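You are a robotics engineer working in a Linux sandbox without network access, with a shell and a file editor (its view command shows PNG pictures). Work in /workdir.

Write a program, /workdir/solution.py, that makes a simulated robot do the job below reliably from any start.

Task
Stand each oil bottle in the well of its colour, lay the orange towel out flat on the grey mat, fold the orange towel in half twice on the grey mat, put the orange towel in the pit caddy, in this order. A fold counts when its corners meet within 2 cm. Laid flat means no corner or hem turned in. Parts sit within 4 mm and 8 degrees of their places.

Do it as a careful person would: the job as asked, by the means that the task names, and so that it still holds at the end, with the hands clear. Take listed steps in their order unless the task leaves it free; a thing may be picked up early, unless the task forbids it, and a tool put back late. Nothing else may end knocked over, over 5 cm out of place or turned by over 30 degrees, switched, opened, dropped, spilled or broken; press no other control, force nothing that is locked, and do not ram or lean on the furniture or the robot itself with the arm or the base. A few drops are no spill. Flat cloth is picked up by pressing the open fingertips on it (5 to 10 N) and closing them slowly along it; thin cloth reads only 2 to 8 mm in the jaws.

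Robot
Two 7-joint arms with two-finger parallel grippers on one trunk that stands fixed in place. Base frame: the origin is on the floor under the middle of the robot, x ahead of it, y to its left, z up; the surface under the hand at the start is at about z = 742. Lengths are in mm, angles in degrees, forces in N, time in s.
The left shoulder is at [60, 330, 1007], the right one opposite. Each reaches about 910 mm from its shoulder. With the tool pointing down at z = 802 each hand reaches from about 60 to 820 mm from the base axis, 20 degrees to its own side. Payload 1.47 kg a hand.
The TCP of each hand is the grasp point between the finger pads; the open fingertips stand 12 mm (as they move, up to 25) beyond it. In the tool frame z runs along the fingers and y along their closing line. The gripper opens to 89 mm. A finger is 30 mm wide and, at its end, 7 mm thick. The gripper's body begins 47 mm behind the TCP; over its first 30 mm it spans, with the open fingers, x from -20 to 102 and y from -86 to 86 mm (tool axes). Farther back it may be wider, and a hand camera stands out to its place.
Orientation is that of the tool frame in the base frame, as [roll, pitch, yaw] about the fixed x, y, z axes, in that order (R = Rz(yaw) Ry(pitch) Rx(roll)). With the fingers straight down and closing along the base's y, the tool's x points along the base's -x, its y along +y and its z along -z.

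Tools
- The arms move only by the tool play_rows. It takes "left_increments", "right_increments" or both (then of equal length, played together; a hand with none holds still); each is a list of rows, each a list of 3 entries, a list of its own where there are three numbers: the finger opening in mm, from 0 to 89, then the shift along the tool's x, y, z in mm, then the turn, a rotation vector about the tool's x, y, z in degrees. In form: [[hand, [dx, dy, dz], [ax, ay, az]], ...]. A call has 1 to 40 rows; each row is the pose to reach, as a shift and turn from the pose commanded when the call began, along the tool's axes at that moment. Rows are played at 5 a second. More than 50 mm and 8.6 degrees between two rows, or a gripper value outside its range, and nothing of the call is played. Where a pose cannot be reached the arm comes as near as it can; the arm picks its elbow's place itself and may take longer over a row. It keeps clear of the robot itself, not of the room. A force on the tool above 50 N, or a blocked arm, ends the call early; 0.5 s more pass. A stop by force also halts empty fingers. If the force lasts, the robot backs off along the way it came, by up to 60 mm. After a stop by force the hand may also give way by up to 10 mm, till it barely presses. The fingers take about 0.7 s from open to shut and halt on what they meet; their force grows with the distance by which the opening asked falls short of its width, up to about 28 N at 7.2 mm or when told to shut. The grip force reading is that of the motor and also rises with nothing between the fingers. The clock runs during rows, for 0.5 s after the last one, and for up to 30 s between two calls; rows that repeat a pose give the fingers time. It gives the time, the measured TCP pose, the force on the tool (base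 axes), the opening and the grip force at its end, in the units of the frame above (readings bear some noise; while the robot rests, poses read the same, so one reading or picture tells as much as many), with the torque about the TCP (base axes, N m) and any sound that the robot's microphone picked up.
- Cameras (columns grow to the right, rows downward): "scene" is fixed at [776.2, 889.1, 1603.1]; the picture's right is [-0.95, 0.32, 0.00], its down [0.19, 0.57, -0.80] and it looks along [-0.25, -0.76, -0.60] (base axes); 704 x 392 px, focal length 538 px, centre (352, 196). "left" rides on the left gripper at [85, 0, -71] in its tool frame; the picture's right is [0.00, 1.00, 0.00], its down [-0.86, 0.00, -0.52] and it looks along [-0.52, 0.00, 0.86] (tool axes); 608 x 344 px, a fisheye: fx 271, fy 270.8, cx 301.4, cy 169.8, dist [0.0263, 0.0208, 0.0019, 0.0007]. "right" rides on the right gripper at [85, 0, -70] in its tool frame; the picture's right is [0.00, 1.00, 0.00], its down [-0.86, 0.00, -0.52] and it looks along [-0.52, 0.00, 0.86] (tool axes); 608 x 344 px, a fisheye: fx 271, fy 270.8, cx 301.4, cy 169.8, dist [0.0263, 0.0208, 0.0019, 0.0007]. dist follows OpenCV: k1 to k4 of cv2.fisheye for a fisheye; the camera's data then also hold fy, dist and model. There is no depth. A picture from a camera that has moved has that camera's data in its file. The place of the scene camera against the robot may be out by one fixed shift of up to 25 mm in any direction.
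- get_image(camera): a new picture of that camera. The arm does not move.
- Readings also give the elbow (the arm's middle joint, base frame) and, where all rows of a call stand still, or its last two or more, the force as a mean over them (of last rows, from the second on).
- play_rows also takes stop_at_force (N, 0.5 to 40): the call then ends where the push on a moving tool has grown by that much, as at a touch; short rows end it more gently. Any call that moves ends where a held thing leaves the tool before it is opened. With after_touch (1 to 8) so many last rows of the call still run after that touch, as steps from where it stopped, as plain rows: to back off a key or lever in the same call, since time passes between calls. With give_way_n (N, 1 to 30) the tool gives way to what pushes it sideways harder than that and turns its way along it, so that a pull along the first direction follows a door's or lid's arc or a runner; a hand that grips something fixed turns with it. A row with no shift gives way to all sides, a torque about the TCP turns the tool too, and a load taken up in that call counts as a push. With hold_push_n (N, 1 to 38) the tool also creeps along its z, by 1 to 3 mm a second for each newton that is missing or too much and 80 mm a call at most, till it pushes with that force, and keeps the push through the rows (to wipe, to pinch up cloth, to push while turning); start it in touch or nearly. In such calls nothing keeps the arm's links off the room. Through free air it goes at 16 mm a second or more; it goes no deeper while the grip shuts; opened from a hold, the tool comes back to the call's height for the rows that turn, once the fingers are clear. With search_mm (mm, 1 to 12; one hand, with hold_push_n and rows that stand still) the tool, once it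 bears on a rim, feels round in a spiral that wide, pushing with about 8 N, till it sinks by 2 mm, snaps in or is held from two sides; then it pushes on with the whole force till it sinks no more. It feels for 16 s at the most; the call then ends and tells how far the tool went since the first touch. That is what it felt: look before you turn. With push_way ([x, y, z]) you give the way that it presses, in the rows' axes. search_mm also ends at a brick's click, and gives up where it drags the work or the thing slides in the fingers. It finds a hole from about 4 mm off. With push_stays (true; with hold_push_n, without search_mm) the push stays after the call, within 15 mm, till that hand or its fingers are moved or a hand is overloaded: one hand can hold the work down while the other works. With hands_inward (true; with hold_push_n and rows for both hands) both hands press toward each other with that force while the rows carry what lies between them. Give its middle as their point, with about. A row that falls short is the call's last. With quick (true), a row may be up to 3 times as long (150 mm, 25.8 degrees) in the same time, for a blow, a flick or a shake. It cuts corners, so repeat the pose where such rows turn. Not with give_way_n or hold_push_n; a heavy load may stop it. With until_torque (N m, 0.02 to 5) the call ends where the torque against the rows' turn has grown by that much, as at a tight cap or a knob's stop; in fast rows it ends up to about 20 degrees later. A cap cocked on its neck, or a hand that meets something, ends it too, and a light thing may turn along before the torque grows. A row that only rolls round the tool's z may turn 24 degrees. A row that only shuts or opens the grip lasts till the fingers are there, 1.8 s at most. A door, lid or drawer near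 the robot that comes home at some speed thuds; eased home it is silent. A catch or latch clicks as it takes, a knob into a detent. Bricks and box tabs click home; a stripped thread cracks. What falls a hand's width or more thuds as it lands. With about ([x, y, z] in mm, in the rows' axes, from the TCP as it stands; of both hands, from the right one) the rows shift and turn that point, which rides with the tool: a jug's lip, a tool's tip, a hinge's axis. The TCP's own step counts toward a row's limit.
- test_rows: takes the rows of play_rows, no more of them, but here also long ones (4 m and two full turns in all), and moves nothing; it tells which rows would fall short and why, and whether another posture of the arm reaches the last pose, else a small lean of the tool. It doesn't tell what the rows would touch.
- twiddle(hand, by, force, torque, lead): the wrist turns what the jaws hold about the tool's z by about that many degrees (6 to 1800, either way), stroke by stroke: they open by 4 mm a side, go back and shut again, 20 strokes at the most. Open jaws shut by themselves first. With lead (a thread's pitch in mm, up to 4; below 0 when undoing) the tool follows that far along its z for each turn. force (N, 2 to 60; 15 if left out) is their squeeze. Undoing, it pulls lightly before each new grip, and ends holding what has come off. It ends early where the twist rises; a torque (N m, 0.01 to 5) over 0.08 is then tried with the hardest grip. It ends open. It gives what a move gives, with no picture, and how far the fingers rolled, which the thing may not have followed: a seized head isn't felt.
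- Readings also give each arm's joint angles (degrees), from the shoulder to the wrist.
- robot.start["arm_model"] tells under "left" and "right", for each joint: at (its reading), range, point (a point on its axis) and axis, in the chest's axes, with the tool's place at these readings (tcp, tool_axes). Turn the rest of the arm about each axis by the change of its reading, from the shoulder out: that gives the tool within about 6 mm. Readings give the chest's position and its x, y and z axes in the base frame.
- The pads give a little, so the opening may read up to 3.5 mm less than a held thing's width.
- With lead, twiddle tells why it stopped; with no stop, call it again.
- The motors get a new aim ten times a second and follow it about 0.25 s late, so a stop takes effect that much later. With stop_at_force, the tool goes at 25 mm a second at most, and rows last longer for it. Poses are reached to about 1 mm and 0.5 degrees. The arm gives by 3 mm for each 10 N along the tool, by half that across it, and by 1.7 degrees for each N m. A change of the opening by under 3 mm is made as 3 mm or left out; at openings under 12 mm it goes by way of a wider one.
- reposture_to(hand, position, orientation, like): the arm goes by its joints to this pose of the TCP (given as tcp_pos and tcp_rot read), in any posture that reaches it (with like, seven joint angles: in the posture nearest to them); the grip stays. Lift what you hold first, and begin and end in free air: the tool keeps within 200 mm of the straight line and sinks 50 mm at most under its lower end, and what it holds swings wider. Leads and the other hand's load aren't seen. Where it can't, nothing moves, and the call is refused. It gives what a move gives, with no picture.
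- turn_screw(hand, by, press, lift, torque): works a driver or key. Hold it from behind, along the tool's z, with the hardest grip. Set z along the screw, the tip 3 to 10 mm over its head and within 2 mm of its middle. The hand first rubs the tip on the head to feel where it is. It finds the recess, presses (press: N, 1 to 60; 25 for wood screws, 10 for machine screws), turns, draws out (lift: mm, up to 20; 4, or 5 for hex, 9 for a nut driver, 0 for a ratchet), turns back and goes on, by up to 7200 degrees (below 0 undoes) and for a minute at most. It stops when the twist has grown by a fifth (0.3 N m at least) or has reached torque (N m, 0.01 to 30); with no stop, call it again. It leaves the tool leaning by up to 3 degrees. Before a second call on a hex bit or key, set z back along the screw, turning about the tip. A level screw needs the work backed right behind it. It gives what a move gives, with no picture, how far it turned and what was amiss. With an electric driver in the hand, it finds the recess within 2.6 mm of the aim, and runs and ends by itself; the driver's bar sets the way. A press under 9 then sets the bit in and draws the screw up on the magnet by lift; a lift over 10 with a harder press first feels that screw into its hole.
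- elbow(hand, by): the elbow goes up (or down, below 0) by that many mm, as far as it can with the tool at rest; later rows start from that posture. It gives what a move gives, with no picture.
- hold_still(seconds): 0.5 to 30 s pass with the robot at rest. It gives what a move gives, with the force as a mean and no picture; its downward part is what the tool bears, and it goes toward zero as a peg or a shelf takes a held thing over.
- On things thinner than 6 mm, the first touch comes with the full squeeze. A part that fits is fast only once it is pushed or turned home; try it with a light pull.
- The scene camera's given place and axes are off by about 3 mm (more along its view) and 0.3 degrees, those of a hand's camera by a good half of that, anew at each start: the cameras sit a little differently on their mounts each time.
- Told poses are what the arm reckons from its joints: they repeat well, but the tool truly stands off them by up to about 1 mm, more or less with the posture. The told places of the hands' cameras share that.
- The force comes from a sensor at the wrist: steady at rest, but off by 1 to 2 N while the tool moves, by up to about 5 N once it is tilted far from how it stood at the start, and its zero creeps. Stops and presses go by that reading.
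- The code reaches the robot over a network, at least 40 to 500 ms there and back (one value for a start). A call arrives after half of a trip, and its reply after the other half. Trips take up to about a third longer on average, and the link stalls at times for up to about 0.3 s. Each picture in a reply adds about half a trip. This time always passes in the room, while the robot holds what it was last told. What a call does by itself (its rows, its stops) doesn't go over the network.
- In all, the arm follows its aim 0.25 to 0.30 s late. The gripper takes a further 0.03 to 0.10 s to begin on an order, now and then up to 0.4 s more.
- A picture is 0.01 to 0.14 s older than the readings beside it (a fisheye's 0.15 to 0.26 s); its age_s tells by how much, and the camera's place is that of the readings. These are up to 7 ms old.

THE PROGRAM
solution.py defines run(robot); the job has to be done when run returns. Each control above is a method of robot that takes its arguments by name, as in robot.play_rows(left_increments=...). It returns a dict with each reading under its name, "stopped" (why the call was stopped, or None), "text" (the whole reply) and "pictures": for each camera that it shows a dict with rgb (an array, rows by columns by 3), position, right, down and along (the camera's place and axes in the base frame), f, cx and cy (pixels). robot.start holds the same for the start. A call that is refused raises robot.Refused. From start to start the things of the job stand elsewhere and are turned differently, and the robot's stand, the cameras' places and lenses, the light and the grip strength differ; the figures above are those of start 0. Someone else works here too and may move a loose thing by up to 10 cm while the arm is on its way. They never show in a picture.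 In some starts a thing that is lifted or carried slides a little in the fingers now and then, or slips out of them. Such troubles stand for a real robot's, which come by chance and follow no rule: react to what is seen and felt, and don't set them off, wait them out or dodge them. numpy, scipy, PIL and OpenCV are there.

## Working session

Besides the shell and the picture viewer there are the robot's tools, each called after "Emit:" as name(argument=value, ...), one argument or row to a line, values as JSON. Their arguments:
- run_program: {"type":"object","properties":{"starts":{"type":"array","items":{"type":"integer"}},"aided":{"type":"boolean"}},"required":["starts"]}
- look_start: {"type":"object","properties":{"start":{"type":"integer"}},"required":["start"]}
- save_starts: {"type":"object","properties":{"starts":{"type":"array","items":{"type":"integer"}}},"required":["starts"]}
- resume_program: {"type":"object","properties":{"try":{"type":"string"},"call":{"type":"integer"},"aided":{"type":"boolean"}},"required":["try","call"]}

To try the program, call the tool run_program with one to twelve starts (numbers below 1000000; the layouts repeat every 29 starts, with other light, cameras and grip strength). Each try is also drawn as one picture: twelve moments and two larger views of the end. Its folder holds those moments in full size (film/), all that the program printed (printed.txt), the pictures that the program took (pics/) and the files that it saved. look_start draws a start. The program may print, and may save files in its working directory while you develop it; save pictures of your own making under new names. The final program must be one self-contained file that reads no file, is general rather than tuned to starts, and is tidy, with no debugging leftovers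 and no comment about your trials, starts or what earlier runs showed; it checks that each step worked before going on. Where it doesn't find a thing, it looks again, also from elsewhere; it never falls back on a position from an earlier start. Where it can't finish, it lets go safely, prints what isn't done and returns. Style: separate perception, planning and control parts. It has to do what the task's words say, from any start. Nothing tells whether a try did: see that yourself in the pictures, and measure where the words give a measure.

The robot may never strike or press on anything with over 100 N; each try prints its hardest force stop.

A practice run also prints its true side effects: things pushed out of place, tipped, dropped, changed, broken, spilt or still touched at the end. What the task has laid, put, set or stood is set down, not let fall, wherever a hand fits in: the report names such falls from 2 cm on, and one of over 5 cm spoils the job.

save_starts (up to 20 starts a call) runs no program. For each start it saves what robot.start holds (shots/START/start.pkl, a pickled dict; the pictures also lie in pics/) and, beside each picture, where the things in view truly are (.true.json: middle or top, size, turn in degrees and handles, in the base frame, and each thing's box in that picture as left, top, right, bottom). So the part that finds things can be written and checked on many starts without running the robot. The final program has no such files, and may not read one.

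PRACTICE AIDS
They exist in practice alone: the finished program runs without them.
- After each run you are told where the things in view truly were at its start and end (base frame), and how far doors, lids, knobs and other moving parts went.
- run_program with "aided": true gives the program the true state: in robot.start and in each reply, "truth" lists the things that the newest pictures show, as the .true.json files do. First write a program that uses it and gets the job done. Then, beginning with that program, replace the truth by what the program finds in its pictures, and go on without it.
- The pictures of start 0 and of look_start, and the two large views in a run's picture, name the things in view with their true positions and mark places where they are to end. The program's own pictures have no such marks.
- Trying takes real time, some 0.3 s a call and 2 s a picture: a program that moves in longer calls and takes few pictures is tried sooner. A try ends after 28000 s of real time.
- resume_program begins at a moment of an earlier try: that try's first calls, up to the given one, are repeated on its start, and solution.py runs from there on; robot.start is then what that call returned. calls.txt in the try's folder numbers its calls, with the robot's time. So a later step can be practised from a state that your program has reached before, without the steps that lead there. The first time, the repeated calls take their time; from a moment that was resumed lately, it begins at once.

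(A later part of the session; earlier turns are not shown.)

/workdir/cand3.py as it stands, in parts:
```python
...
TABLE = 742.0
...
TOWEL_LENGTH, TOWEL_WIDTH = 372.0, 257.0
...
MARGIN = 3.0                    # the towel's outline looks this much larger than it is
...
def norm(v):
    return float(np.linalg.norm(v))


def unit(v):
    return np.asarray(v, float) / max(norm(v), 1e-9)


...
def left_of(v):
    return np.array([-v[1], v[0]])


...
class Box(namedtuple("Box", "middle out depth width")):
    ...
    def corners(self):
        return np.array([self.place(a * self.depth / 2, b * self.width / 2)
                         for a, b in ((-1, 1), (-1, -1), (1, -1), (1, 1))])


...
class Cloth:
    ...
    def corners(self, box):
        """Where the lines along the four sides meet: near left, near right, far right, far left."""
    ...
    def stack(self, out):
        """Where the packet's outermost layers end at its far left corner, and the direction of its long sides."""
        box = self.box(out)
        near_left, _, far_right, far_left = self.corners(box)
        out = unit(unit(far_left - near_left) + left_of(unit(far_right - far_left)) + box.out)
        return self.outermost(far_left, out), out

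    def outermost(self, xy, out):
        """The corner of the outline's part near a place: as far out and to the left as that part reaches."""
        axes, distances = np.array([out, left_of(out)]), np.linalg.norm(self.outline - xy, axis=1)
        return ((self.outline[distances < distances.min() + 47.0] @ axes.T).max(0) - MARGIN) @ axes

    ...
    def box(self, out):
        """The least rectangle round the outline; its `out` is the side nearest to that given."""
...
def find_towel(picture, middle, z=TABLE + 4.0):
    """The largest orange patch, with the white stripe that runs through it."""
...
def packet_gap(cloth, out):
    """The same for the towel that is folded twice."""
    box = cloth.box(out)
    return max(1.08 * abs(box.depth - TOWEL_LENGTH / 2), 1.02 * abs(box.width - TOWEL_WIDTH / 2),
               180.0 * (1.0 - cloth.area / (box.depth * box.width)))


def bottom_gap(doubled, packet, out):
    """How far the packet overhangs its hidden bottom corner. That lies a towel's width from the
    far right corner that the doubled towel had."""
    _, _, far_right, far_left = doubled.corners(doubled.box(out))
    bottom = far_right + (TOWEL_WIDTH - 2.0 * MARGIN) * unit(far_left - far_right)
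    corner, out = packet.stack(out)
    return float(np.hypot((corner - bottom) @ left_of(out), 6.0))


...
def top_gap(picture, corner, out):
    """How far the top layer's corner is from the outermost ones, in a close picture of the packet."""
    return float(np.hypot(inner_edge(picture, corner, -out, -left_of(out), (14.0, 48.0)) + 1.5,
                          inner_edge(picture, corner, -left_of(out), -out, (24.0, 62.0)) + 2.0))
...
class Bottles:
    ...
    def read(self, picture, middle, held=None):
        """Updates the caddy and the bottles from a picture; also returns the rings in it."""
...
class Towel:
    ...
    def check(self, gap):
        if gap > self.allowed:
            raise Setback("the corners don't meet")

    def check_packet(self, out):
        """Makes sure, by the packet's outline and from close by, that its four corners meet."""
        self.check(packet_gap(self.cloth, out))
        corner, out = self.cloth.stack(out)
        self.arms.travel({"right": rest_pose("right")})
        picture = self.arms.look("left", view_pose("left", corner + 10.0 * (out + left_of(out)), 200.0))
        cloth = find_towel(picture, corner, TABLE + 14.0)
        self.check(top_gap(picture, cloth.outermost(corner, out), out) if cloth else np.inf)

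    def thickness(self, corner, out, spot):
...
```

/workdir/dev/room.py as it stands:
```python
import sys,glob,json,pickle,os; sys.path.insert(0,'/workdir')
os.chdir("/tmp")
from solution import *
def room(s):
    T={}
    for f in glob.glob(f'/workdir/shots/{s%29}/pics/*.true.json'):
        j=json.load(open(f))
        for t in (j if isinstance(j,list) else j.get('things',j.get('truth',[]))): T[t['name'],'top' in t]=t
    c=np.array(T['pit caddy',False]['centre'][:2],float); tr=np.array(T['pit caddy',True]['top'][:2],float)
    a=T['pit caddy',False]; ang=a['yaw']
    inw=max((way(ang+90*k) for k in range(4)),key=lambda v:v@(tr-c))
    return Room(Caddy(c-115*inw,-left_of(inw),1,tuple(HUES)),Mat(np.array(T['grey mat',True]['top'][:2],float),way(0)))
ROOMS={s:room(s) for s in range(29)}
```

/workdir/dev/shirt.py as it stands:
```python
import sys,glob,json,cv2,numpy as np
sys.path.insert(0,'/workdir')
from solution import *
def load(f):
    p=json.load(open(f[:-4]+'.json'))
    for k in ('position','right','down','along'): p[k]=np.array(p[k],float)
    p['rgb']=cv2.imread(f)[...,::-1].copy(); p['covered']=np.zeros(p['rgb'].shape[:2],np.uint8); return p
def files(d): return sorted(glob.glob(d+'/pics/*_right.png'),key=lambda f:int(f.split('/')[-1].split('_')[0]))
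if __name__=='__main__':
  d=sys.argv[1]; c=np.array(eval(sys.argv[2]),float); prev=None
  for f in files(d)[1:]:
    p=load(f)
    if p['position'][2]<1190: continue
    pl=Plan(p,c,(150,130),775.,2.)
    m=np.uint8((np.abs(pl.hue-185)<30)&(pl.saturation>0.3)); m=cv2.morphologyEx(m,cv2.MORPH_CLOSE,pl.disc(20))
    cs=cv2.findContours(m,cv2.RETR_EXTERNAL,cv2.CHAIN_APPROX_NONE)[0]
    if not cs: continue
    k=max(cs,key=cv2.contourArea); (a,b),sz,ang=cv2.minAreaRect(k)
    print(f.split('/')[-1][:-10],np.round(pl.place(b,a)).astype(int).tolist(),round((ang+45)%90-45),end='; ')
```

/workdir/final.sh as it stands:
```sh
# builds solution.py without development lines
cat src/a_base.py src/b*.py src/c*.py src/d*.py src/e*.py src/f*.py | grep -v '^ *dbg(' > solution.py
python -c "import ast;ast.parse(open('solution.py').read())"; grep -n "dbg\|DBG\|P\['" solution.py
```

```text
truly, at the end (base frame, mm): pit caddy middle [575.0, 100.0, 761.0], turned 179.0 degrees; green capped oil middle [647.0, 213.0, 792.0], turned 179.0 degrees; yellow capped oil middle [612.0, 214.0, 792.0], turned 178.0 degrees; red capped oil middle [578.0, 214.0, 792.0], turned 179.0 degrees; blue capped oil middle [541.0, 216.0, 792.0], turned 179.0 degrees; purple capped oil middle [507.0, 216.0, 792.0], turned 179.0 degrees; orange towel middle [586.0, 80.0, 759.0], its own corners [[648.0, -8.0, 758.0], [644.0, -10.0, 751.0], [643.0, 0.0, 749.0], [633.0, -7.0, 774.0]], 26% lying open; grey mat top [515.0, -205.0, 741.0], turned 90.0 degrees; pit caddy top [574.0, 80.0, 745.0], turned -1.0 degrees; folded club t-shirt middle [395.0, -555.0, 771.0], turned -89.0 degrees; folded club t-shirt middle [405.0, -550.0, 750.0], turned -91.0 degrees; brown spares carton right bottom flap middle [549.0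, 515.0, 744.0], turned to -0.0 degrees (shut 90.0, open 0.0); red tape gun middle [674.0, 352.0, 769.0], turned 10.0 degrees; brown spares carton back bottom flap middle [545.0, 545.0, 751.0], turned to 0.0 degrees (shut 90.0, open 0.0); brown spares carton right wall middle [632.0, 515.0, 744.0], turned to 2.0 degrees (shut 90.0, open 0.0); brown spares carton back wall middle [632.0, 545.0, 751.0], turned to 178.0 degrees (shut 90.0, open 0.0)
truly, parts that move: brown spares carton right bottom flap turns from 90 (shut) to 0 (open) degrees: -0 at the start, -0 to -0 on the way, -0 at the end; brown spares carton back bottom flap turns from 90 (shut) to 0 (open) degrees: 0 at the start, 0 to 0 on the way, 0 at the end; brown spares carton right wall turns from 90 (shut) to 0 (open) degrees: 2 at the start, 2 to 2 on the way, 2 at the end; brown spares carton back wall turns from 90 (shut) to 0 (open) degrees: 178 at the start, 178 to 178 on the way, 178 at the end; brown spares carton back top flap turns from 90 (shut) to 0 (open) degrees: 0 at the start, 0 to 0 on the way, 0 at the end; brown spares carton front bottom flap turns from 90 (shut) to 0 (open) degrees: 0 at the start, 0 to 0 on the way, 0 at the end; brown spares carton right top flap turns from 90 (shut) to 0 (open) degrees: -0 at the start, -0 to -0 on the way, -0 at the end

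start 733489: the program ran to its end; ended at 3931 s after 2058 calls; force stops 0; side effects: none; picture: runs/093_start733489/film.png
truly, at the start (base frame, mm): pit caddy middle [678.0, 102.0, 761.0], turned 78.0 degrees; green capped oil middle [740.0, 147.0, 792.0], turned 78.0 degrees; yellow capped oil middle [718.0, 37.0, 794.0], turned 78.0 degrees; red capped oil middle [685.0, 129.0, 792.0], turned 78.0 degrees; blue capped oil middle [729.0, 92.0, 793.0], turned 78.0 degrees; purple capped oil middle [674.0, 74.0, 793.0], turned 78.0 degrees; orange towel middle [418.0, 245.0, 761.0], its own corners [[423.0, 201.0, 743.0], [517.0, 280.0, 748.0], [478.0, 308.0, 784.0], [381.0, 90.0, 761.0]], 29% lying open; grey mat top [615.0, -155.0, 741.0], turned 90.0 degrees; pit caddy top [658.0, 106.0, 745.0], turned -102.0 degrees
truly, at the end (base frame, mm): pit caddy middle [678.0, 102.0, 761.0], turned 78.0 degrees; green capped oil middle [775.0, 11.0, 794.0], turned 82.0 degrees; yellow capped oil middle [782.0, 46.0, 793.0], turned 92.0 degrees; red capped oil middle [790.0, 80.0, 793.0], turned 85.0 degrees; blue capped oil middle [797.0, 115.0, 793.0], turned 88.0 degrees; purple capped oil middle [804.0, 149.0, 792.0], turned 90.0 degrees; orange towel middle [659.0, 98.0, 760.0], its own corners [[569.0, 58.0, 749.0], [564.0, 70.0, 768.0], [559.0, 55.0, 759.0], [559.0, 57.0, 753.0]], 26% lying open; grey mat top [615.0, -155.0, 741.0], turned 90.0 degrees; pit caddy top [658.0, 106.0, 745.0], turned -102.0 degrees; folded club t-shirt middle [495.0, -505.0, 771.0], turned -89.0 degrees; folded club t-shirt middle [505.0, -500.0, 750.0], turned -91.0 degrees; brown spares carton right bottom flap middle [649.0, 565.0, 744.0], turned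 to -0.0 degrees (shut 90.0, open 0.0); brown spares carton back bottom flap middle [645.0, 595.0, 751.0], turned to 0.0 degrees (shut 90.0, open 0.0); red tape gun middle [774.0, 402.0, 769.0], turned 10.0 degrees; brown spares carton right wall middle [732.0, 565.0, 744.0], turned to 2.0 degrees (shut 90.0, open 0.0); brown spares carton back wall middle [732.0, 595.0, 751.0], turned to 178.0 degrees (shut 90.0, open 0.0)
truly, parts that move: brown spares carton right bottom flap turns from 90 (shut) to 0 (open) degrees: -0 at the start, -0 to -0 on the way, -0 at the end; brown spares carton back bottom flap turns from 90 (shut) to 0 (open) degrees: 0 at the start, 0 to 0 on the way, 0 at the end; brown spares carton right wall turns from 90 (shut) to 0 (open) degrees: 2 at the start, 2 to 2 on the way, 2 at the end; brown spares carton back wall turns from 90 (shut) to 0 (open) degrees: 178 at the start, 178 to 178 on the way, 178 at the end

start 501729: the program ran to its end; ended at 581 s after 281 calls; force stops 0; side effects: none; picture: runs/093_start501729/film.png
truly, at the start (base frame, mm): pit caddy middle [676.0, 47.0, 760.0], turned -89.0 degrees; green capped oil middle [625.0, -11.0, 791.0], turned -89.0 degrees; yellow capped oil middle [622.0, 101.0, 791.0], turned -89.0 degrees; red capped oil middle [674.0, 19.0, 791.0], turned -89.0 degrees; blue capped oil middle [624.0, 45.0, 791.0], turned -89.0 degrees; purple capped oil middle [673.0, 75.0, 791.0], turned -89.0 degrees; orange towel middle [386.0, 120.0, 760.0], its own corners [[385.0, 91.0, 743.0], [489.0, 131.0, 750.0], [405.0, 220.0, 757.0], [407.0, 7.0, 743.0]], 27% lying open; grey mat top [565.0, -305.0, 741.0], turned 90.0 degrees; pit caddy top [696.0, 47.0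, 744.0], turned 91.0 degrees
truly, at the end (base frame, mm): pit caddy middle [676.0, 47.0, 760.0], turned -89.0 degrees; green capped oil middle [560.0, 115.0, 791.0], turned -89.0 degrees; yellow capped oil middle [561.0, 80.0, 791.0], turned -88.0 degrees; red capped oil middle [561.0, 44.0, 791.0], turned -89.0 degrees; blue capped oil middle [562.0, 8.0, 791.0], turned -89.0 degrees; purple capped oil middle [564.0, -28.0, 791.0], turned -89.0 degrees; orange towel middle [694.0, 58.0, 759.0], its own corners [[771.0, 115.0, 747.0], [782.0, 106.0, 769.0], [784.0, 115.0, 758.0], [785.0, 121.0, 749.0]], 26% lying open; grey mat top [565.0, -305.0, 741.0], turned 90.0 degrees; pit caddy top [696.0, 47.0, 744.0], turned 91.0 degrees; brown spares carton back bottom flap middle [595.0, 445.0, 751.0], turned to 0.0 degrees (shut 90.0, open 0.0); brown spares carton right bottom flap middle [599.0, 415.0, 744.0], turned to -0.0 degrees (shut 90.0, open 0.0); brown spares carton back wall middle [682.0, 445.0, 751.0], turned to 178.0 degrees (shut 90.0, open 0.0); brown spares carton right wall middle [682.0, 415.0, 744.0], turned to 2.0 degrees (shut 90.0, open 0.0); folded club t-shirt middle [445.0, -655.0, 771.0], turned -89.0 degrees; folded club t-shirt middle [455.0, -650.0, 750.0], turned -91.0 degrees; brown spares carton front bottom flap middle [595.0, 585.0, 742.0], turned to 0.0 degrees (shut 90.0, open 0.0)
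truly, parts that move: brown spares carton back bottom flap turns from 90 (shut) to 0 (open) degrees: 0 at the start, 0 to 0 on the way, 0 at the end; brown spares carton right bottom flap turns from 90 (shut) to 0 (open) degrees: -0 at the start, -0 to -0 on the way, -0 at the end; brown spares carton back wall turns from 90 (shut) to 0 (open) degrees: 178 at the start, 178 to 178 on the way, 178 at the end; brown spares carton right wall turns from 90 (shut) to 0 (open) degrees: 2 at the start, 2 to 2 on the way, 2 at the end; brown spares carton front bottom flap turns from 90 (shut) to 0 (open) degrees: 0 at the start, 0 to 0 on the way, 0 at the end; brown spares carton back top flap turns from 90 (shut) to 0 (open) degrees: 0 at the start, 0 to 0 on the way, 0 at the end; brown spares carton left bottom flap turns from 90 (shut) to 0 (open) degrees: 0 at the start, 0 to 0 on the way, 0 at the end; brown spares carton right top flap turns from 90 (shut) to 0 (open) degrees: -0 at the start, -0 to -0 on the way, -0 at the end

start 664816: the program ran to its end; ended at 1198 s after 769 calls; force stops 0; side effects: none; picture: runs/093_start664816/film.png
truly, at the start (base frame, mm): pit caddy middle [588.0, 262.0, 760.0], turned -90.0 degrees; green capped oil middle [536.0, 206.0, 791.0], turned -90.0 degrees; yellow capped oil middle [536.0, 318.0, 791.0], turned -90.0 degrees; red capped oil middle [586.0, 234.0, 791.0], turned -90.0 degrees; blue capped oil middle [536.0, 262.0, 791.0], turned -90.0 degrees; purple capped oil middle [586.0, 290.0, 791.0], turned -90.0 degrees; orange towel middle [257.0, 333.0, 761.0], its own corners [[263.0, 304.0, 743.0], [362.0, 354.0, 746.0], [317.0, 398.0, 755.0], [260.0, 205.0, 771.0]], 29% lying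 open; grey mat top [465.0, -105.0, 741.0], turned 90.0 degrees; pit caddy top [608.0, 262.0, 744.0], turned 90.0 degrees; brown spares carton right bottom flap middle [499.0, 615.0, 744.0], turned to -0.0 degrees (shut 90.0, open 0.0); brown spares carton back bottom flap middle [495.0, 645.0, 751.0], turned to 0.0 degrees (shut 90.0, open 0.0); red tape gun middle [624.0, 452.0, 769.0], turned 10.0 degrees; brown spares carton right wall middle [582.0, 615.0, 744.0], turned to 2.0 degrees (shut 90.0, open 0.0); brown spares carton back wall middle [582.0, 645.0, 751.0], turned to 178.0 degrees (shut 90.0, open 0.0); brown spares carton back top flap middle [668.0, 645.0, 751.0], turned to 0.0 degrees (shut 90.0, open 0.0); brown spares carton front bottom flap middle [495.0, 785.0, 742.0], turned to 0.0 degrees (shut 90.0, open 0.0)
truly, at the end (base frame, mm): pit caddy middle [588.0, 262.0, 760.0], turned -90.0 degrees; green capped oil middle [473.0, 334.0, 791.0], turned -89.0 degrees; yellow capped oil middle [474.0, 298.0, 791.0], turned -90.0 degrees; red capped oil middle [474.0, 262.0, 791.0], turned -90.0 degrees; blue capped oil middle [473.0, 226.0, 791.0], turned -90.0 degrees; purple capped oil middle [473.0, 192.0, 791.0], turned -90.0 degrees; orange towel middle [613.0, 265.0, 757.0], its own corners [[688.0, 331.0, 770.0], [686.0, 326.0, 747.0], [689.0, 339.0, 748.0], [692.0, 332.0, 758.0]], 26% lying open; grey mat top [465.0, -105.0, 741.0], turned 90.0 degrees; pit caddy top [608.0, 262.0, 744.0], turned 90.0 degrees; folded club t-shirt middle [345.0, -455.0, 771.0], turned -89.0 degrees; folded club t-shirt middle [355.0, -451.0, 750.0], turned -91.0 degrees; red tape gun middle [624.0, 452.0, 769.0], turned 10.0 degrees; teal club t-shirt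 middle [636.0, -450.0, 766.0], its own corners (two of the hem, then the upper outer ends) [[644.0, -433.0, 741.0], [586.0, -467.0, 741.0], [549.0, -489.0, 745.0], [709.0, -384.0, 741.0]], the middle of its top edge [521.0, -451.0, 741.0], 24% lying open; brown spares carton right bottom flap middle [499.0, 615.0, 744.0], turned to -0.0 degrees (shut 90.0, open 0.0); brown spares carton right wall middle [582.0, 615.0, 744.0], turned to 2.0 degrees (shut 90.0, open 0.0); brown spares carton back bottom flap middle [495.0, 645.0, 751.0], turned to 0.0 degrees (shut 90.0, open 0.0)
truly, parts that move: brown spares carton right bottom flap turns from 90 (shut) to 0 (open) degrees: -0 at the start, -0 to -0 on the way, -0 at the end; brown spares carton back bottom flap turns from 90 (shut) to 0 (open) degrees: 0 at the start, 0 to 0 on the way, 0 at the end; brown spares carton right wall turns from 90 (shut) to 0 (open) degrees: 2 at the start, 2 to 2 on the way, 2 at the end; brown spares carton back wall turns from 90 (shut) to 0 (open) degrees: 178 at the start, 178 to 178 on the way, 178 at the end; brown spares carton back top flap turns from 90 (shut) to 0 (open) degrees: 0 at the start, 0 to 0 on the way, 0 at the end; brown spares carton front bottom flap turns from 90 (shut) to 0 (open) degrees: 0 at the start, 0 to 0 on the way, 0 at the end; brown spares carton right top flap turns from 90 (shut) to 0 (open) degrees: -0 at the start, -0 to -0 on the way, -0 at the end

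start 365036: the program ran to its end; ended at 803 s after 416 calls; force stops 0; side effects: none; picture: runs/093_start365036/film.png
truly, at the start (base frame, mm): pit caddy middle [679.0, 99.0, 761.0], turned -176.0 degrees; green capped oil middle [620.0, 148.0, 792.0], turned -176.0 degrees; yellow capped oil middle [731.0, 155.0, 792.0], turned -176.0 degrees; red capped oil middle [651.0, 100.0, 793.0], turned -176.0 degrees; blue capped oil middle [676.0, 151.0, 792.0], turned -176.0 degrees; purple capped oil middle [707.0, 104.0, 792.0], turned -176.0 degrees; orange towel middle [420.0, 191.0, 763.0], its own corners [[433.0, 185.0, 743.0], [510.0, 250.0, 752.0], [355.0, 242.0, 788.0], [482.0, 80.0, 743.0]], 27% lying open; grey mat top [615.0, -205.0, 741.0], turned 90.0 degrees
truly, at the end (base frame, mm): pit caddy middle [679.0, 99.0, 761.0], turned -176.0 degrees; green capped oil middle [742.0, 218.0, 792.0], turned -177.0 degrees; yellow capped oil middle [707.0, 216.0, 792.0], turned -176.0 degrees; red capped oil middle [672.0, 214.0, 792.0], turned -176.0 degrees; blue capped oil middle [636.0, 211.0, 792.0], turned -176.0 degrees; purple capped oil middle [600.0, 209.0, 792.0], turned -176.0 degrees; orange towel middle [691.0, 82.0, 760.0], its own corners [[753.0, 3.0, 749.0], [739.0, -4.0, 770.0], [753.0, -5.0, 759.0], [749.0, -8.0, 754.0]], 26% lying open; grey mat top [615.0, -205.0, 741.0], turned 90.0 degrees; pit caddy top [681.0, 79.0, 745.0], turned 4.0 degrees; folded club t-shirt middle [495.0, -554.0, 771.0], turned -89.0 degrees; folded club t-shirt middle [505.0, -550.0, 750.0], turned -91.0 degrees; brown spares carton right bottom flap middle [649.0, 515.0, 744.0], turned to -0.0 degrees (shut 90.0, open 0.0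); brown spares carton back bottom flap middle [645.0, 545.0, 751.0], turned to 0.0 degrees (shut 90.0, open 0.0); brown spares carton right wall middle [732.0, 515.0, 744.0], turned to 2.0 degrees (shut 90.0, open 0.0); brown spares carton back wall middle [732.0, 545.0, 751.0], turned to 178.0 degrees (shut 90.0, open 0.0); red tape gun middle [774.0, 352.0, 769.0], turned 10.0 degrees
truly, parts that move: brown spares carton right bottom flap turns from 90 (shut) to 0 (open) degrees: -0 at the start, -0 to -0 on the way, -0 at the end; brown spares carton back bottom flap turns from 90 (shut) to 0 (open) degrees: 0 at the start, 0 to 0 on the way, 0 at the end; brown spares carton right wall turns from 90 (shut) to 0 (open) degrees: 2 at the start, 2 to 2 on the way, 2 at the end; brown spares carton back wall turns from 90 (shut) to 0 (open) degrees: 178 at the start, 178 to 178 on the way, 178 at the end; brown spares carton back top flap turns from 90 (shut) to 0 (open) degrees: 0 at the start, 0 to 0 on the way, 0 at the end

start 233503: the program ran to its end; ended at 1357 s after 645 calls; force stops 0; side effects: none; picture: runs/093_start233503/film.png
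truly, at the start (base frame, mm): pit caddy middle [633.0, 50.0, 761.0], turned 178.0 degrees; green capped oil middle [579.0, 104.0, 792.0], turned 178.0 degrees; yellow capped oil middle [691.0, 101.0, 792.0], turned 178.0 degrees; red capped oil middle [605.0, 53.0, 792.0], turned 178.0 degrees; blue capped oil middle [635.0, 103.0, 792.0], turned 178.0 degrees; purple capped oil middle [661.0, 52.0, 792.0], turned 178.0 degrees; orange towel middle [283.0, 153.0, 761.0], its own corners [[295.0, 131.0, 743.0], [375.0, 202.0, 743.0], [217.0, 189.0, 793.0], [295.0, 7.0, 750.0]], 28% lying open; grey mat top [465.0, -255.0, 741.0], turned 90.0 degrees; pit caddy top [633.0, 30.0, 745.0], turned -2.0 degrees; red tape gun middle [624.0, 302.0, 769.0], turned 10.0 degrees; brown spares carton right bottom flap middle [500.0, 465.0, 744.0], turned to -0.0 degrees (shut 90.0, open 0.0); brown spares carton back bottom flap middle [496.0, 495.0, 751.0], turned to 0.0 degrees (shut 90.0, open 0.0); brown spares carton right wall middle [582.0, 465.0, 744.0], turned to 2.0 degrees (shut 90.0, open 0.0); brown spares carton back wall middle [582.0, 495.0, 751.0], turned to 178.0 degrees (shut 90.0, open 0.0)
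truly, at the end (base frame, mm): pit caddy middle [633.0, 50.0, 761.0], turned 178.0 degrees; green capped oil middle [708.0, 163.0, 792.0], turned 178.0 degrees; yellow capped oil middle [673.0, 164.0, 792.0], turned 179.0 degrees; red capped oil middle [638.0, 165.0, 792.0], turned 178.0 degrees; blue capped oil middle [602.0, 166.0, 792.0], turned 178.0 degrees; purple capped oil middle [566.0, 167.0, 792.0], turned 178.0 degrees; orange towel middle [640.0, 30.0, 760.0], its own corners [[692.0, -44.0, 748.0], [700.0, -56.0, 768.0], [701.0, -62.0, 757.0], [702.0, -55.0, 752.0]], 26% lying open; grey mat top [465.0, -255.0, 741.0], turned 90.0 degrees; pit caddy top [633.0, 30.0, 745.0], turned -2.0 degrees; brown spares carton back bottom flap middle [496.0, 495.0, 751.0], turned to 0.0 degrees (shut 90.0, open 0.0); brown spares carton right wall middle [582.0, 465.0, 744.0], turned to 2.0 degrees (shut 90.0, open 0.0); brown spares carton back wall middle [582.0, 495.0, 751.0], turned to 178.0 degrees (shut 90.0, open 0.0); red tape gun middle [624.0, 302.0, 769.0], turned 10.0 degrees; folded club t-shirt middle [345.0, -605.0, 771.0], turned -89.0 degrees; folded club t-shirt middle [355.0, -601.0, 750.0], turned -91.0 degrees; brown spares carton back top flap middle [668.0, 495.0, 751.0], turned to 0.0 degrees (shut 90.0, open 0.0)
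truly, parts that move: brown spares carton right bottom flap turns from 90 (shut) to 0 (open) degrees: -0 at the start, -0 to -0 on the way, -0 at the end; brown spares carton back bottom flap turns from 90 (shut) to 0 (open) degrees: 0 at the start, 0 to 0 on the way, 0 at the end; brown spares carton right wall turns from 90 (shut) to 0 (open) degrees: 2 at the start, 2 to 2 on the way, 2 at the end; brown spares carton back wall turns from 90 (shut) to 0 (open) degrees: 178 at the start, 178 to 178 on the way, 178 at the end; brown spares carton back top flap turns from 90 (shut) to 0 (open) degrees: 0 at the start, 0 to 0 on the way, 0 at the end; brown spares carton right top flap turns from 90 (shut) to 0 (open) degrees: -0 at the start, -0 to -0 on the way, -0 at the end; brown spares carton front bottom flap turns from 90 (shut) to 0 (open) degrees: 0 at the start, 0 to 0 on the way, 0 at the end; brown spares carton left bottom flap turns from 90 (shut) to 0 (open) degrees: 0 at the start, 0 to 0 on the way, 0 at the end
```

```bash
cd /workdir && python3 - <<'E'
import numpy as np, itertools
C={821223:[[727,-80,752],[718,-87,761],[714,-81,773],[713,-76,750]],
463529:[[815,218,754],[815,216,747],[803,213,747],[814,202,770]],
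931650:[[805,186,747],[812,176,751],[804,174,766],[791,171,748]],
272379:[[853,222,749],[857,216,747],[841,213,747],[854,210,773]],
946264:[[761,107,750],[749,100,758],[748,103,774],[749,112,749]],
782572:[[621,-46,757],[622,-46,750],[612,-39,749],[615,-48,765]],
453512:[[648,-8,758],[644,-10,751],[643,0,749],[633,-7,774]],
733489:[[569,58,749],[564,70,768],[559,55,759],[559,57,753]],
501729:[[771,115,747],[782,106,769],[784,115,758],[785,121,749]],
664816:[[688,331,770],[686,326,747],[689,339,748],[692,332,758]],
365036:[[753,3,749],[739,-4,770],[753,-5,759],[749,-8,754]],
233503:[[692,-44,748],[700,-56,768],[701,-62,757],[702,-55,752]]}
for k,c in C.items():
    c=np.array(c,float); P=list(itertools.combinations(c,2))
    print(k,'xy %.1f'%max(np.linalg.norm((a-b)[:2]) for a,b in P),'3d %.1f'%max(np.linalg.norm(a-b) for a,b in P))
E
cat runs/093_*/printed.txt
```

```text
821223 xy 14.6 3d 24.7
463529 xy 16.0 3d 27.8
931650 xy 21.6 3d 22.5
272379 xy 16.3 3d 29.2
946264 xy 13.9 3d 27.6
782572 xy 12.2 3d 18.6
453512 xy 15.0 3d 27.8
733489 xy 15.8 3d 23.0
501729 xy 15.3 3d 26.2
664816 xy 13.3 3d 23.6
365036 xy 15.7 3d 26.2
233503 xy 20.1 3d 24.7
```

```bash
cd /workdir && cat > dev/trayfit.py <<'E'
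import sys; sys.path.insert(0,'/workdir/dev')
from shirt import *
from room import ROOMS
import itertools
C={821223:[[727,-80,752],[718,-87,761],[714,-81,773],[713,-76,750]],
463529:[[815,218,754],[815,216,747],[803,213,747],[814,202,770]],
931650:[[805,186,747],[812,176,751],[804,174,766],[791,171,748]],
272379:[[853,222,749],[857,216,747],[841,213,747],[854,210,773]],
946264:[[761,107,750],[749,100,758],[748,103,774],[749,112,749]],
782572:[[621,-46,757],[622,-46,750],[612,-39,749],[615,-48,765]],
453512:[[648,-8,758],[644,-10,751],[643,0,749],[633,-7,774]],
733489:[[569,58,749],[564,70,768],[559,55,759],[559,57,753]],
501729:[[771,115,747],[782,106,769],[784,115,758],[785,121,749]],
664816:[[688,331,770],[686,326,747],[689,339,748],[692,332,758]],
365036:[[753,3,749],[739,-4,770],[753,-5,759],[749,-8,754]],
233503:[[692,-44,748],[700,-56,768],[701,-62,757],[702,-55,752]]}
T={975704:17,501331:15,841955:16,820767:15,218954:14,965163:16,971199:15,281741:16,140375:15,380369:10}
def allf(d): return sorted(glob.glob(d+'/pics/*.png'),key=lambda f:int(f.split('/')[-1].split('_')[0]))
for s in list(C)+list(T):
    d=glob.glob(f'/workdir/runs/09[13]_start{s}')[0]; fs=allf(d); cad=ROOMS[s%29].caddy
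    hs=[load(f)['position'][2]-TABLE for f in fs]
    i=max(k for k in range(len(fs)) if abs(hs[k]-200)<12 and 'left' in fs[k])
    cl=find_towel(load(fs[i-1]),cad.tray,TABLE+14.); box=cl.box(cad.inward)
    corner,out=cl.stack(cad.inward); p=load(fs[i]); c2=find_towel(p,corner,TABLE+14.); k=c2.outermost(corner,out)
    n=sum(abs(h-260)<10 for h,f in zip(hs,fs) if 'right' in f); n1=sum(abs(h-330)<8 for h,f in zip(hs,fs) if 'right' in f)
    txt=''
    if s in C:
        c=np.array(C[s],float); t=max(norm((a-b)[:2]) for a,b in itertools.combinations(c,2))
        r=(c[:,:2]-k)@np.array([out,left_of(out)]).T; txt=' '.join(f'({a:.0f},{b:.0f})' for a,b in r[np.argsort(c[:,2])])
    else: t=T[s]
    print(s,f'folds {n1}/{n} true {t:.1f} | dl {box.depth-186:.1f} dw {box.width-128.5:.1f} fill {180*(1-cl.area/box.depth/box.width):.1f} pg {packet_gap(cl,cad.inward):.1f} top {top_gap(p,k,out):.1f}',txt)
E
python3 dev/trayfit.py
```

```text
821223 folds 2/2 true 14.6 | dl 8.6 dw 11.6 fill 13.7 pg 13.7 top 15.8 (-10,-11) (-3,2) (2,-9) (-5,-11)
463529 folds 1/1 true 16.0 | dl 8.8 dw 11.5 fill 15.0 pg 15.0 top 15.6 (-2,-0) (-13,-5) (-2,2) (-1,-14)
931650 folds 7/5 true 21.6 | dl 5.6 dw 13.1 fill 13.5 pg 13.5 top 16.0 (-4,-1) (-19,-15) (2,-12) (-6,-13)
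272379 folds 2/1 true 16.3 | dl 7.8 dw 12.8 fill 18.0 pg 18.0 top 13.8 (2,-7) (-13,-11) (-2,-1) (-0,-13)
946264 folds 2/2 true 13.9 | dl 4.9 dw 10.3 fill 12.1 pg 12.1 top 14.4 (-12,-11) (-7,1) (0,-11) (-3,-12)
782572 folds 3/3 true 12.2 | dl 16.4 dw 8.9 fill 10.9 pg 17.7 top 9.3 (-9,-10) (0,-2) (0,-3) (0,-10)
453512 folds 1/1 true 15.0 | dl 11.4 dw 13.9 fill 13.9 pg 14.2 top 17.9 (-9,-8) (1,-7) (-1,-3) (-2,-18)
733489 folds 9/8 true 15.8 | dl 8.0 dw 3.0 fill 13.4 pg 13.4 top 15.2 (-7,-5) (3,-2) (3,-0) (1,-16)
501729 folds 1/1 true 15.3 | dl 5.4 dw 8.4 fill 13.1 pg 13.1 top 14.6 (-11,-7) (3,-0) (2,-6) (1,-15)
664816 folds 3/2 true 13.3 | dl 7.7 dw 10.0 fill 15.2 pg 15.2 top 13.3 (-3,-19) (1,-6) (3,-14) (-1,-14)
365036 folds 2/1 true 15.7 | dl 8.3 dw 4.0 fill 15.1 pg 15.1 top 17.3 (-11,1) (0,-3) (-3,1) (-4,-13)
233503 folds 4/2 true 20.1 | dl 13.2 dw 11.0 fill 12.9 pg 14.3 top 3.3 (-15,-12) (-4,-2) (3,-3) (-3,-4)
975704 folds 2/2 true 17.0 | dl 13.8 dw 10.0 fill 9.9 pg 14.9 top 16.8 
501331 folds 1/1 true 15.0 | dl 10.3 dw 14.0 fill 10.5 pg 14.3 top 15.6 
841955 folds 2/2 true 16.0 | dl 11.2 dw 13.7 fill 9.9 pg 14.0 top 18.2 
820767 folds 6/5 true 15.0 | dl 6.5 dw 8.8 fill 14.0 pg 14.0 top 10.5 
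218954 folds 2/2 true 14.0 | dl 7.9 dw 12.3 fill 18.5 pg 18.5 top 15.5 
965163 folds 2/1 true 16.0 | dl 12.4 dw 7.9 fill 9.7 pg 13.3 top 17.7 
971199 folds 2/2 true 15.0 | dl -0.2 dw 10.6 fill 16.9 pg 16.9 top 17.7 
281741 folds 2/1 true 16.0 | dl 4.3 dw 8.4 fill 13.9 pg 13.9 top 14.9 
140375 folds 1/1 true 15.0 | dl 12.8 dw 6.1 fill 12.1 pg 13.9 top 0.0 
380369 folds 3/3 true 10.0 | dl 1.7 dw 11.5 fill 12.6 pg 12.6 top 10.7 
```

```bash
cd /workdir && cat > dev/matfit.py <<'E'
import sys; sys.path.insert(0,'/workdir/dev')
src=open('/workdir/dev/trayfit.py').read().split('for s in list(C)')[0]; exec(src)
for s in list(C)+list(T):
    d=glob.glob(f'/workdir/runs/09[13]_start{s}')[0]; fs=allf(d); cad,mat=ROOMS[s%29]
    hs=[load(f)['position'][2]-TABLE for f in fs]
    j=max(k for k in range(len(fs)) if abs(hs[k]-260)<10 and 'right' in fs[k])
    i=j-1
    while not('right' in fs[i] and hs[i]>300): i-=1
    j=max(k for k in range(j,j+3) if 'right' in fs[k])
    f0=i
    while hs[f0]<450: f0-=1
    flat=find_towel(load(fs[f0]),mat.middle,TABLE+4.); fb=flat.box(mat.out)
    dbl=find_towel(load(fs[i]),mat.middle,TABLE+6.); pk=find_towel(load(fs[j]),mat.middle,TABLE+12.)
    b=dbl.box(mat.out); nl,nr,fr,fl=dbl.corners(b); pb=pk.box(mat.out); corner,out=pk.stack(mat.out)
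    bottom=fr+(TOWEL_WIDTH-2*MARGIN)*unit(fl-fr)
    txt=''
    if s in C:
        c=np.array(C[s],float); t=max(norm((a-b_)[:2]) for a,b_ in itertools.combinations(c,2))
        c=c[np.argsort(c[:,2])]; r=(c[1:,:2]-c[0,:2])@np.array([cad.inward,left_of(cad.inward)]).T; txt=' '.join(f'({a:.0f},{b_:.0f})' for a,b_ in r)
    else: t=T[s]
    print(s,f'true {t:.1f} | flat {fb.depth:.0f} dbl: w {norm(fl-fr)-TOWEL_WIDTH:.1f} d {b.depth-186:.1f} left {norm(fl-nl)-186:.1f} right {norm(fr-nr)-186:.1f} | pk d {pb.depth-186:.1f} w {pb.width-128.5:.1f} bot {(corner-bottom)@out:.1f},{(corner-bottom)@left_of(out):.1f}',txt)
E
python3 dev/matfit.py
```

```text
821223 true 14.6 | flat 380 dbl: w 19.5 d 7.1 left 5.7 right 5.0 | pk d 7.4 w 10.2 bot -3.5,15.4 (7,13) (12,2) (5,-0)
463529 true 16.0 | flat 380 dbl: w 7.2 d 5.6 left 3.9 right 3.5 | pk d 7.2 w 8.7 bot -1.2,10.0 (-11,-5) (-0,2) (1,-14)
931650 true 21.6 | flat 379 dbl: w 18.3 d 7.8 left 7.0 right 1.5 | pk d 9.3 w 9.0 bot -2.5,14.3 (-15,-14) (6,-10) (-2,-12)
272379 true 16.3 | flat 377 dbl: w 10.5 d 6.4 left 5.4 right 1.6 | pk d 11.7 w 11.7 bot -0.4,10.5 (-16,-3) (-4,6) (-3,-6)
946264 true 13.9 | flat 380 dbl: w 18.5 d 5.7 left 3.8 right 4.3 | pk d 5.6 w 10.0 bot -3.6,16.7 (5,12) (12,-0) (9,-1)
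782572 true 12.2 | flat 383 dbl: w 12.0 d 9.0 left 6.0 right 5.8 | pk d 3.3 w 8.4 bot -2.6,8.9 (9,8) (9,7) (9,1)
453512 true 15.0 | flat 381 dbl: w 8.7 d 8.6 left 6.4 right 4.6 | pk d 6.5 w 14.0 bot -2.5,11.4 (10,1) (8,5) (7,-10)
733489 true 15.8 | flat 381 dbl: w 10.0 d 7.6 left 5.0 right 6.5 | pk d 11.2 w 13.3 bot -0.6,13.5 (10,3) (9,5) (7,-11)
501729 true 15.3 | flat 382 dbl: w 12.2 d 6.9 left 5.8 right 4.0 | pk d 7.9 w 8.8 bot -2.4,8.0 (14,6) (13,-0) (11,-9)
664816 true 13.3 | flat 380 dbl: w 18.1 d 7.8 left 4.7 right 5.5 | pk d 7.8 w 7.7 bot -0.7,15.4 (3,13) (6,6) (2,5)
365036 true 15.7 | flat 381 dbl: w 3.7 d 7.8 left 4.8 right 6.1 | pk d 5.9 w 10.8 bot -2.0,11.6 (11,-5) (8,-1) (6,-14)
233503 true 20.1 | flat 379 dbl: w 12.4 d 6.7 left 6.4 right 3.6 | pk d 10.7 w 14.2 bot 2.5,10.7 (11,10) (18,10) (12,8)
975704 true 17.0 | flat 379 dbl: w 3.4 d 7.0 left 3.7 right 4.7 | pk d 9.7 w 9.0 bot -0.6,12.6 
501331 true 15.0 | flat 382 dbl: w 16.4 d 10.4 left 9.8 right 6.1 | pk d 15.6 w 15.2 bot 0.9,12.0 
841955 true 16.0 | flat 381 dbl: w 10.8 d 8.0 left 6.1 right 4.7 | pk d 9.9 w 13.9 bot -4.4,15.6 
820767 true 15.0 | flat 383 dbl: w 20.8 d 8.4 left 8.0 right 3.4 | pk d 12.0 w 8.6 bot 3.1,15.2 
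218954 true 14.0 | flat 376 dbl: w 2.1 d 5.3 left 2.7 right 2.2 | pk d 1.4 w 7.5 bot -3.0,6.6 
965163 true 16.0 | flat 380 dbl: w 16.3 d 5.5 left 2.9 right 5.5 | pk d 6.0 w 5.2 bot -2.9,12.6 
971199 true 15.0 | flat 377 dbl: w 15.8 d 6.4 left 5.2 right 1.7 | pk d 8.8 w 8.4 bot -2.9,10.3 
281741 true 16.0 | flat 381 dbl: w 14.1 d 6.0 left 4.9 right 2.7 | pk d 5.2 w 5.4 bot -3.2,11.5 
140375 true 15.0 | flat 382 dbl: w 14.3 d 8.0 left 7.3 right 3.8 | pk d 10.8 w 11.4 bot -1.6,10.9 
380369 true 10.0 | flat 379 dbl: w 9.4 d 5.6 left -2.6 right 7.3 | pk d 1.0 w 13.1 bot -0.5,11.4 
```

```bash
cd /workdir && cat > dev/roc.py <<'E'
import sys,pickle; sys.path.insert(0,'/workdir/dev')
src=open('/workdir/dev/trayfit.py').read().split('for s in list(C)')[0]; exec(src)
rows=[]
for d in sorted(glob.glob('/workdir/runs/08[679]_*')):
    s=int(d.split('start')[1]); cad,mat=ROOMS[s%29]
    try: recs=[json.loads(l) for l in open(d+'/rec.txt')]
    except OSError: continue
    for r in recs:
        if r['kind']!='stow' or 'c' not in r: continue
        for n in (r['n'],r['n']-1):
            f=f"{d}/v_{n:02d}_left.pkl"
            try: v=pickle.load(open(f,'rb'))
            except OSError: continue
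            if abs(v['pic']['position'][2]-TABLE-280)<25: break
        else: continue
        cl=find_towel(v['pic'],cad.tray,TABLE+14.)
        if not cl: continue
        box=cl.box(cad.inward); c=np.array(r['c']); t=max(norm((a-b)[:2]) for a,b in itertools.combinations(c,2))
        top=np.nan
        try:
            p=pickle.load(open(f"{d}/v_{n+1:02d}_left.pkl",'rb'))['pic']
            if abs(p['position'][2]-TABLE-200)<15:
                corner,out=cl.stack(cad.inward); top=top_gap(p,find_towel(p,corner,TABLE+14.).outermost(corner,out),out)
        except OSError: pass
        dl,dw=box.depth-186,box.width-128.5
        rows.append((t,d[14:],dl,dw,180*(1-cl.area/box.depth/box.width),packet_gap(cl,cad.inward),top,np.hypot(1.08*dl,1.02*dw)))
for r in sorted(rows): print('%.0f %s dl %.1f dw %.1f fill %.1f | pg %.1f top %.1f | hyp %.1f'%r)
E
python3 dev/roc.py
```

```text
11 089_start407097 dl 14.4 dw 13.8 fill 14.2 | pg 15.5 top 17.3 | hyp 21.0
11 089_start76573 dl 7.3 dw 12.8 fill 14.6 | pg 14.6 top 13.2 | hyp 15.2
13 089_start499312 dl 11.5 dw 12.4 fill 12.7 | pg 12.7 top 16.8 | hyp 17.7
14 087_start853159 dl 6.4 dw 12.3 fill 8.7 | pg 12.5 top 9.0 | hyp 14.3
14 087_start853159 dl 12.2 dw 12.2 fill 14.2 | pg 14.2 top 9.6 | hyp 18.1
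14 089_start476152 dl 12.1 dw 12.8 fill 10.1 | pg 13.1 top 16.9 | hyp 18.5
14 089_start871333 dl 10.8 dw 15.3 fill 15.0 | pg 15.6 top 10.3 | hyp 19.5
14 087_start575951 dl 11.4 dw 8.2 fill 11.9 | pg 12.3 top 15.6 | hyp 14.8
15 089_start445912 dl 12.9 dw 13.6 fill 16.4 | pg 16.4 top 16.9 | hyp 19.7
15 089_start760842 dl 8.6 dw 17.2 fill 17.0 | pg 17.5 top nan | hyp 19.8
15 089_start57441 dl 19.9 dw 10.8 fill 15.2 | pg 21.5 top nan | hyp 24.1
15 087_start461150 dl 7.6 dw 9.9 fill 8.9 | pg 10.1 top 13.7 | hyp 13.1
16 087_start977820 dl 10.3 dw 10.9 fill 13.6 | pg 13.6 top 16.7 | hyp 15.8
16 089_start891185 dl 8.3 dw 14.9 fill 12.3 | pg 15.2 top 13.1 | hyp 17.7
16 087_start883704 dl 2.3 dw 9.8 fill 15.2 | pg 15.2 top 11.5 | hyp 10.3
16 087_start975839 dl 14.2 dw 13.2 fill 12.7 | pg 15.3 top 17.5 | hyp 20.4
17 087_start883704 dl 2.4 dw 6.4 fill 14.4 | pg 14.4 top 14.4 | hyp 7.0
17 087_start230414 dl 1.2 dw 7.5 fill 12.5 | pg 12.5 top 10.2 | hyp 7.7
17 087_start923985 dl 7.1 dw 11.8 fill 11.6 | pg 12.0 top 12.1 | hyp 14.3
17 087_start575951 dl 3.9 dw 12.2 fill 13.8 | pg 13.8 top 8.5 | hyp 13.1
17 087_start467853 dl 6.7 dw 13.2 fill 11.3 | pg 13.5 top 23.2 | hyp 15.3
17 089_start974817 dl 9.8 dw 16.0 fill 12.2 | pg 16.3 top 12.7 | hyp 19.5
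18 089_start760842 dl 8.5 dw 13.2 fill 13.6 | pg 13.6 top 16.4 | hyp 16.3
18 089_start871333 dl 7.9 dw 17.2 fill 14.5 | pg 17.5 top nan | hyp 19.5
19 087_start688240 dl 7.0 dw 11.4 fill 14.3 | pg 14.3 top 18.8 | hyp 13.9
19 089_start57441 dl 16.6 dw 14.2 fill 10.4 | pg 17.9 top 17.2 | hyp 23.0
19 089_start57441 dl 16.1 dw 5.4 fill 16.8 | pg 17.3 top nan | hyp 18.2
20 089_start747442 dl 14.2 dw 8.5 fill 12.6 | pg 15.3 top 17.1 | hyp 17.6
20 087_start923985 dl 10.9 dw 16.4 fill 15.1 | pg 16.7 top 27.5 | hyp 20.5
20 087_start230414 dl 10.2 dw 13.2 fill 12.7 | pg 13.4 top 20.6 | hyp 17.4
20 087_start755787 dl 11.1 dw 26.7 fill 24.0 | pg 27.2 top 24.7 | hyp 29.8
21 089_start57441 dl 17.1 dw 19.7 fill 10.9 | pg 20.1 top nan | hyp 27.3
24 087_start755787 dl 9.8 dw 10.0 fill 13.7 | pg 13.7 top 24.7 | hyp 14.7
24 087_start880499 dl 13.2 dw 14.0 fill 19.8 | pg 19.8 top 15.1 | hyp 20.2
25 089_start364900 dl 13.7 dw 13.8 fill 13.6 | pg 14.8 top 1.8 | hyp 20.5
25 089_start760842 dl 5.4 dw 17.5 fill 15.4 | pg 17.8 top nan | hyp 18.8
27 089_start407097 dl 12.8 dw 10.2 fill 15.4 | pg 15.4 top 27.9 | hyp 17.3
31 089_start57441 dl 21.6 dw 14.0 fill 14.0 | pg 23.3 top nan | hyp 27.3
69 087_start575951 dl 16.4 dw 22.1 fill 26.6 | pg 26.6 top 15.1 | hyp 28.7
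```

```bash
cd /workdir && cp -r src src_bak11 && python3 - <<'E'
p='src/b_see2.py'; s=open(p).read()
s=s.replace('''def bottom_gap(doubled''','''def covered_gap(cloth, out, top):
    """How far a lower layer may lag out of sight: what the packet has in excess of its size, unless
    the top layer's own lag `top` accounts for that."""
    box = cloth.box(out)
    return 1.05 * np.hypot(box.depth - TOWEL_LENGTH / 2, box.width - TOWEL_WIDTH / 2) + 2.5 - 0.6 * top


def bottom_gap(doubled''')
open(p,'w').write(s)
p='src/e_towel.py'; s=open(p).read()
s=s.replace('''        self.check(top_gap(picture, cloth.outermost(corner, out), out) if cloth else np.inf)
''','''        top = top_gap(picture, cloth.outermost(corner, out), out) if cloth else np.inf
        self.check(max(top, covered_gap(self.cloth, out, top)))
''')
open(p,'w').write(s)
E
sh final.sh; diff cand3.py solution.py; cat > dev/cov.py <<'E'
import sys,pickle; sys.path.insert(0,'/workdir/dev')
src=open('/workdir/dev/trayfit.py').read().split('for s in list(C)')[0]; exec(src)
from multiprocessing import Pool
def one(d):
    s=int(d.split('start')[1]); cad,mat=ROOMS[s%29]; fs=allf(d); ps=[load(f) for f in fs]; hs=[p['position'][2]-TABLE for p in ps]; o=[]
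    for i in range(1,len(fs)):
        if abs(hs[i]-200)<12 and 'left' in fs[i] and 250<hs[i-1]<370 and i>20:
            tray='left' in fs[i-1]; out=cad.inward if tray else mat.out
            cl=find_towel(ps[i-1],cad.tray if tray else mat.middle,TABLE+(14. if tray else 12.))
            if not cl: continue
            corner,out=cl.stack(out); c2=find_towel(ps[i],corner,TABLE+14.)
            if not c2: continue
            top=top_gap(ps[i],c2.outermost(corner,out),out)
            o.append((s,'tray' if tray else 'mat',round(top,1),round(float(covered_gap(cl,out,top)),1)))
    return o
if __name__=='__main__':
    R=sum(Pool(4).map(one,sorted(glob.glob('/workdir/runs/089_*')+glob.glob('/workdir/runs/09[123]_*'))),[])
    ok=[r for r in R if r[2]<=18]; print(len(R),len(ok),'newly rejected:',[r for r in ok if r[3]>18],'near',[r for r in ok if 16<r[3]<=18])
E
python3 dev/cov.py
```

```text
632a633,639
> def covered_gap(cloth, out, top):
>     """How far a lower layer may lag out of sight: what the packet has in excess of its size, unless
>     the top layer's own lag `top` accounts for that."""
>     box = cloth.box(out)
>     return 1.05 * np.hypot(box.depth - TOWEL_LENGTH / 2, box.width - TOWEL_WIDTH / 2) + 2.5 - 0.6 * top
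> 
> 
1795c1802,1803
<         self.check(top_gap(picture, cloth.outermost(corner, out), out) if cloth else np.inf)
---
>         top = top_gap(picture, cloth.outermost(corner, out), out) if cloth else np.inf
>         self.check(max(top, covered_gap(self.cloth, out, top)))
124 94 newly rejected: [(364900, 'mat', 3.7, 21.7), (364900, 'tray', 1.8, 21.9), (501331, 'mat', 11.3, 18.5), (233503, 'tray', 3.3, 18.6)] near [(140375, 'mat', 2.4, 17.5), (140375, 'tray', 0.0, 17.4), (782572, 'tray', 9.3, 16.5)]
```

```bash
cd /workdir && cp solution.py cand4.py && grep -c "dbg\|DBG" solution.py; python3 - <<'E'
import ast,builtins,re
src=open('solution.py').read(); t=ast.parse(src)
import solution
names=[n.name for n in ast.walk(t) if isinstance(n,(ast.FunctionDef,ast.ClassDef))]+[x.id for n in t.body if isinstance(n,ast.Assign) for tg in n.targets for x in ast.walk(tg) if isinstance(x,ast.Name)]
print('unused:',[n for n in set(names) if len(re.findall(r'\b'+n+r'\b',src))<2])
print('file/IO:',re.findall(r'\bopen\(|pickle|truth|imread|imwrite',src), 'long lines:',sum(len(l)>120 for l in src.splitlines()))
E
ls -d runs/*start845949 2>/dev/null
```

```text
0
unused: []
file/IO: [] long lines: 0
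```

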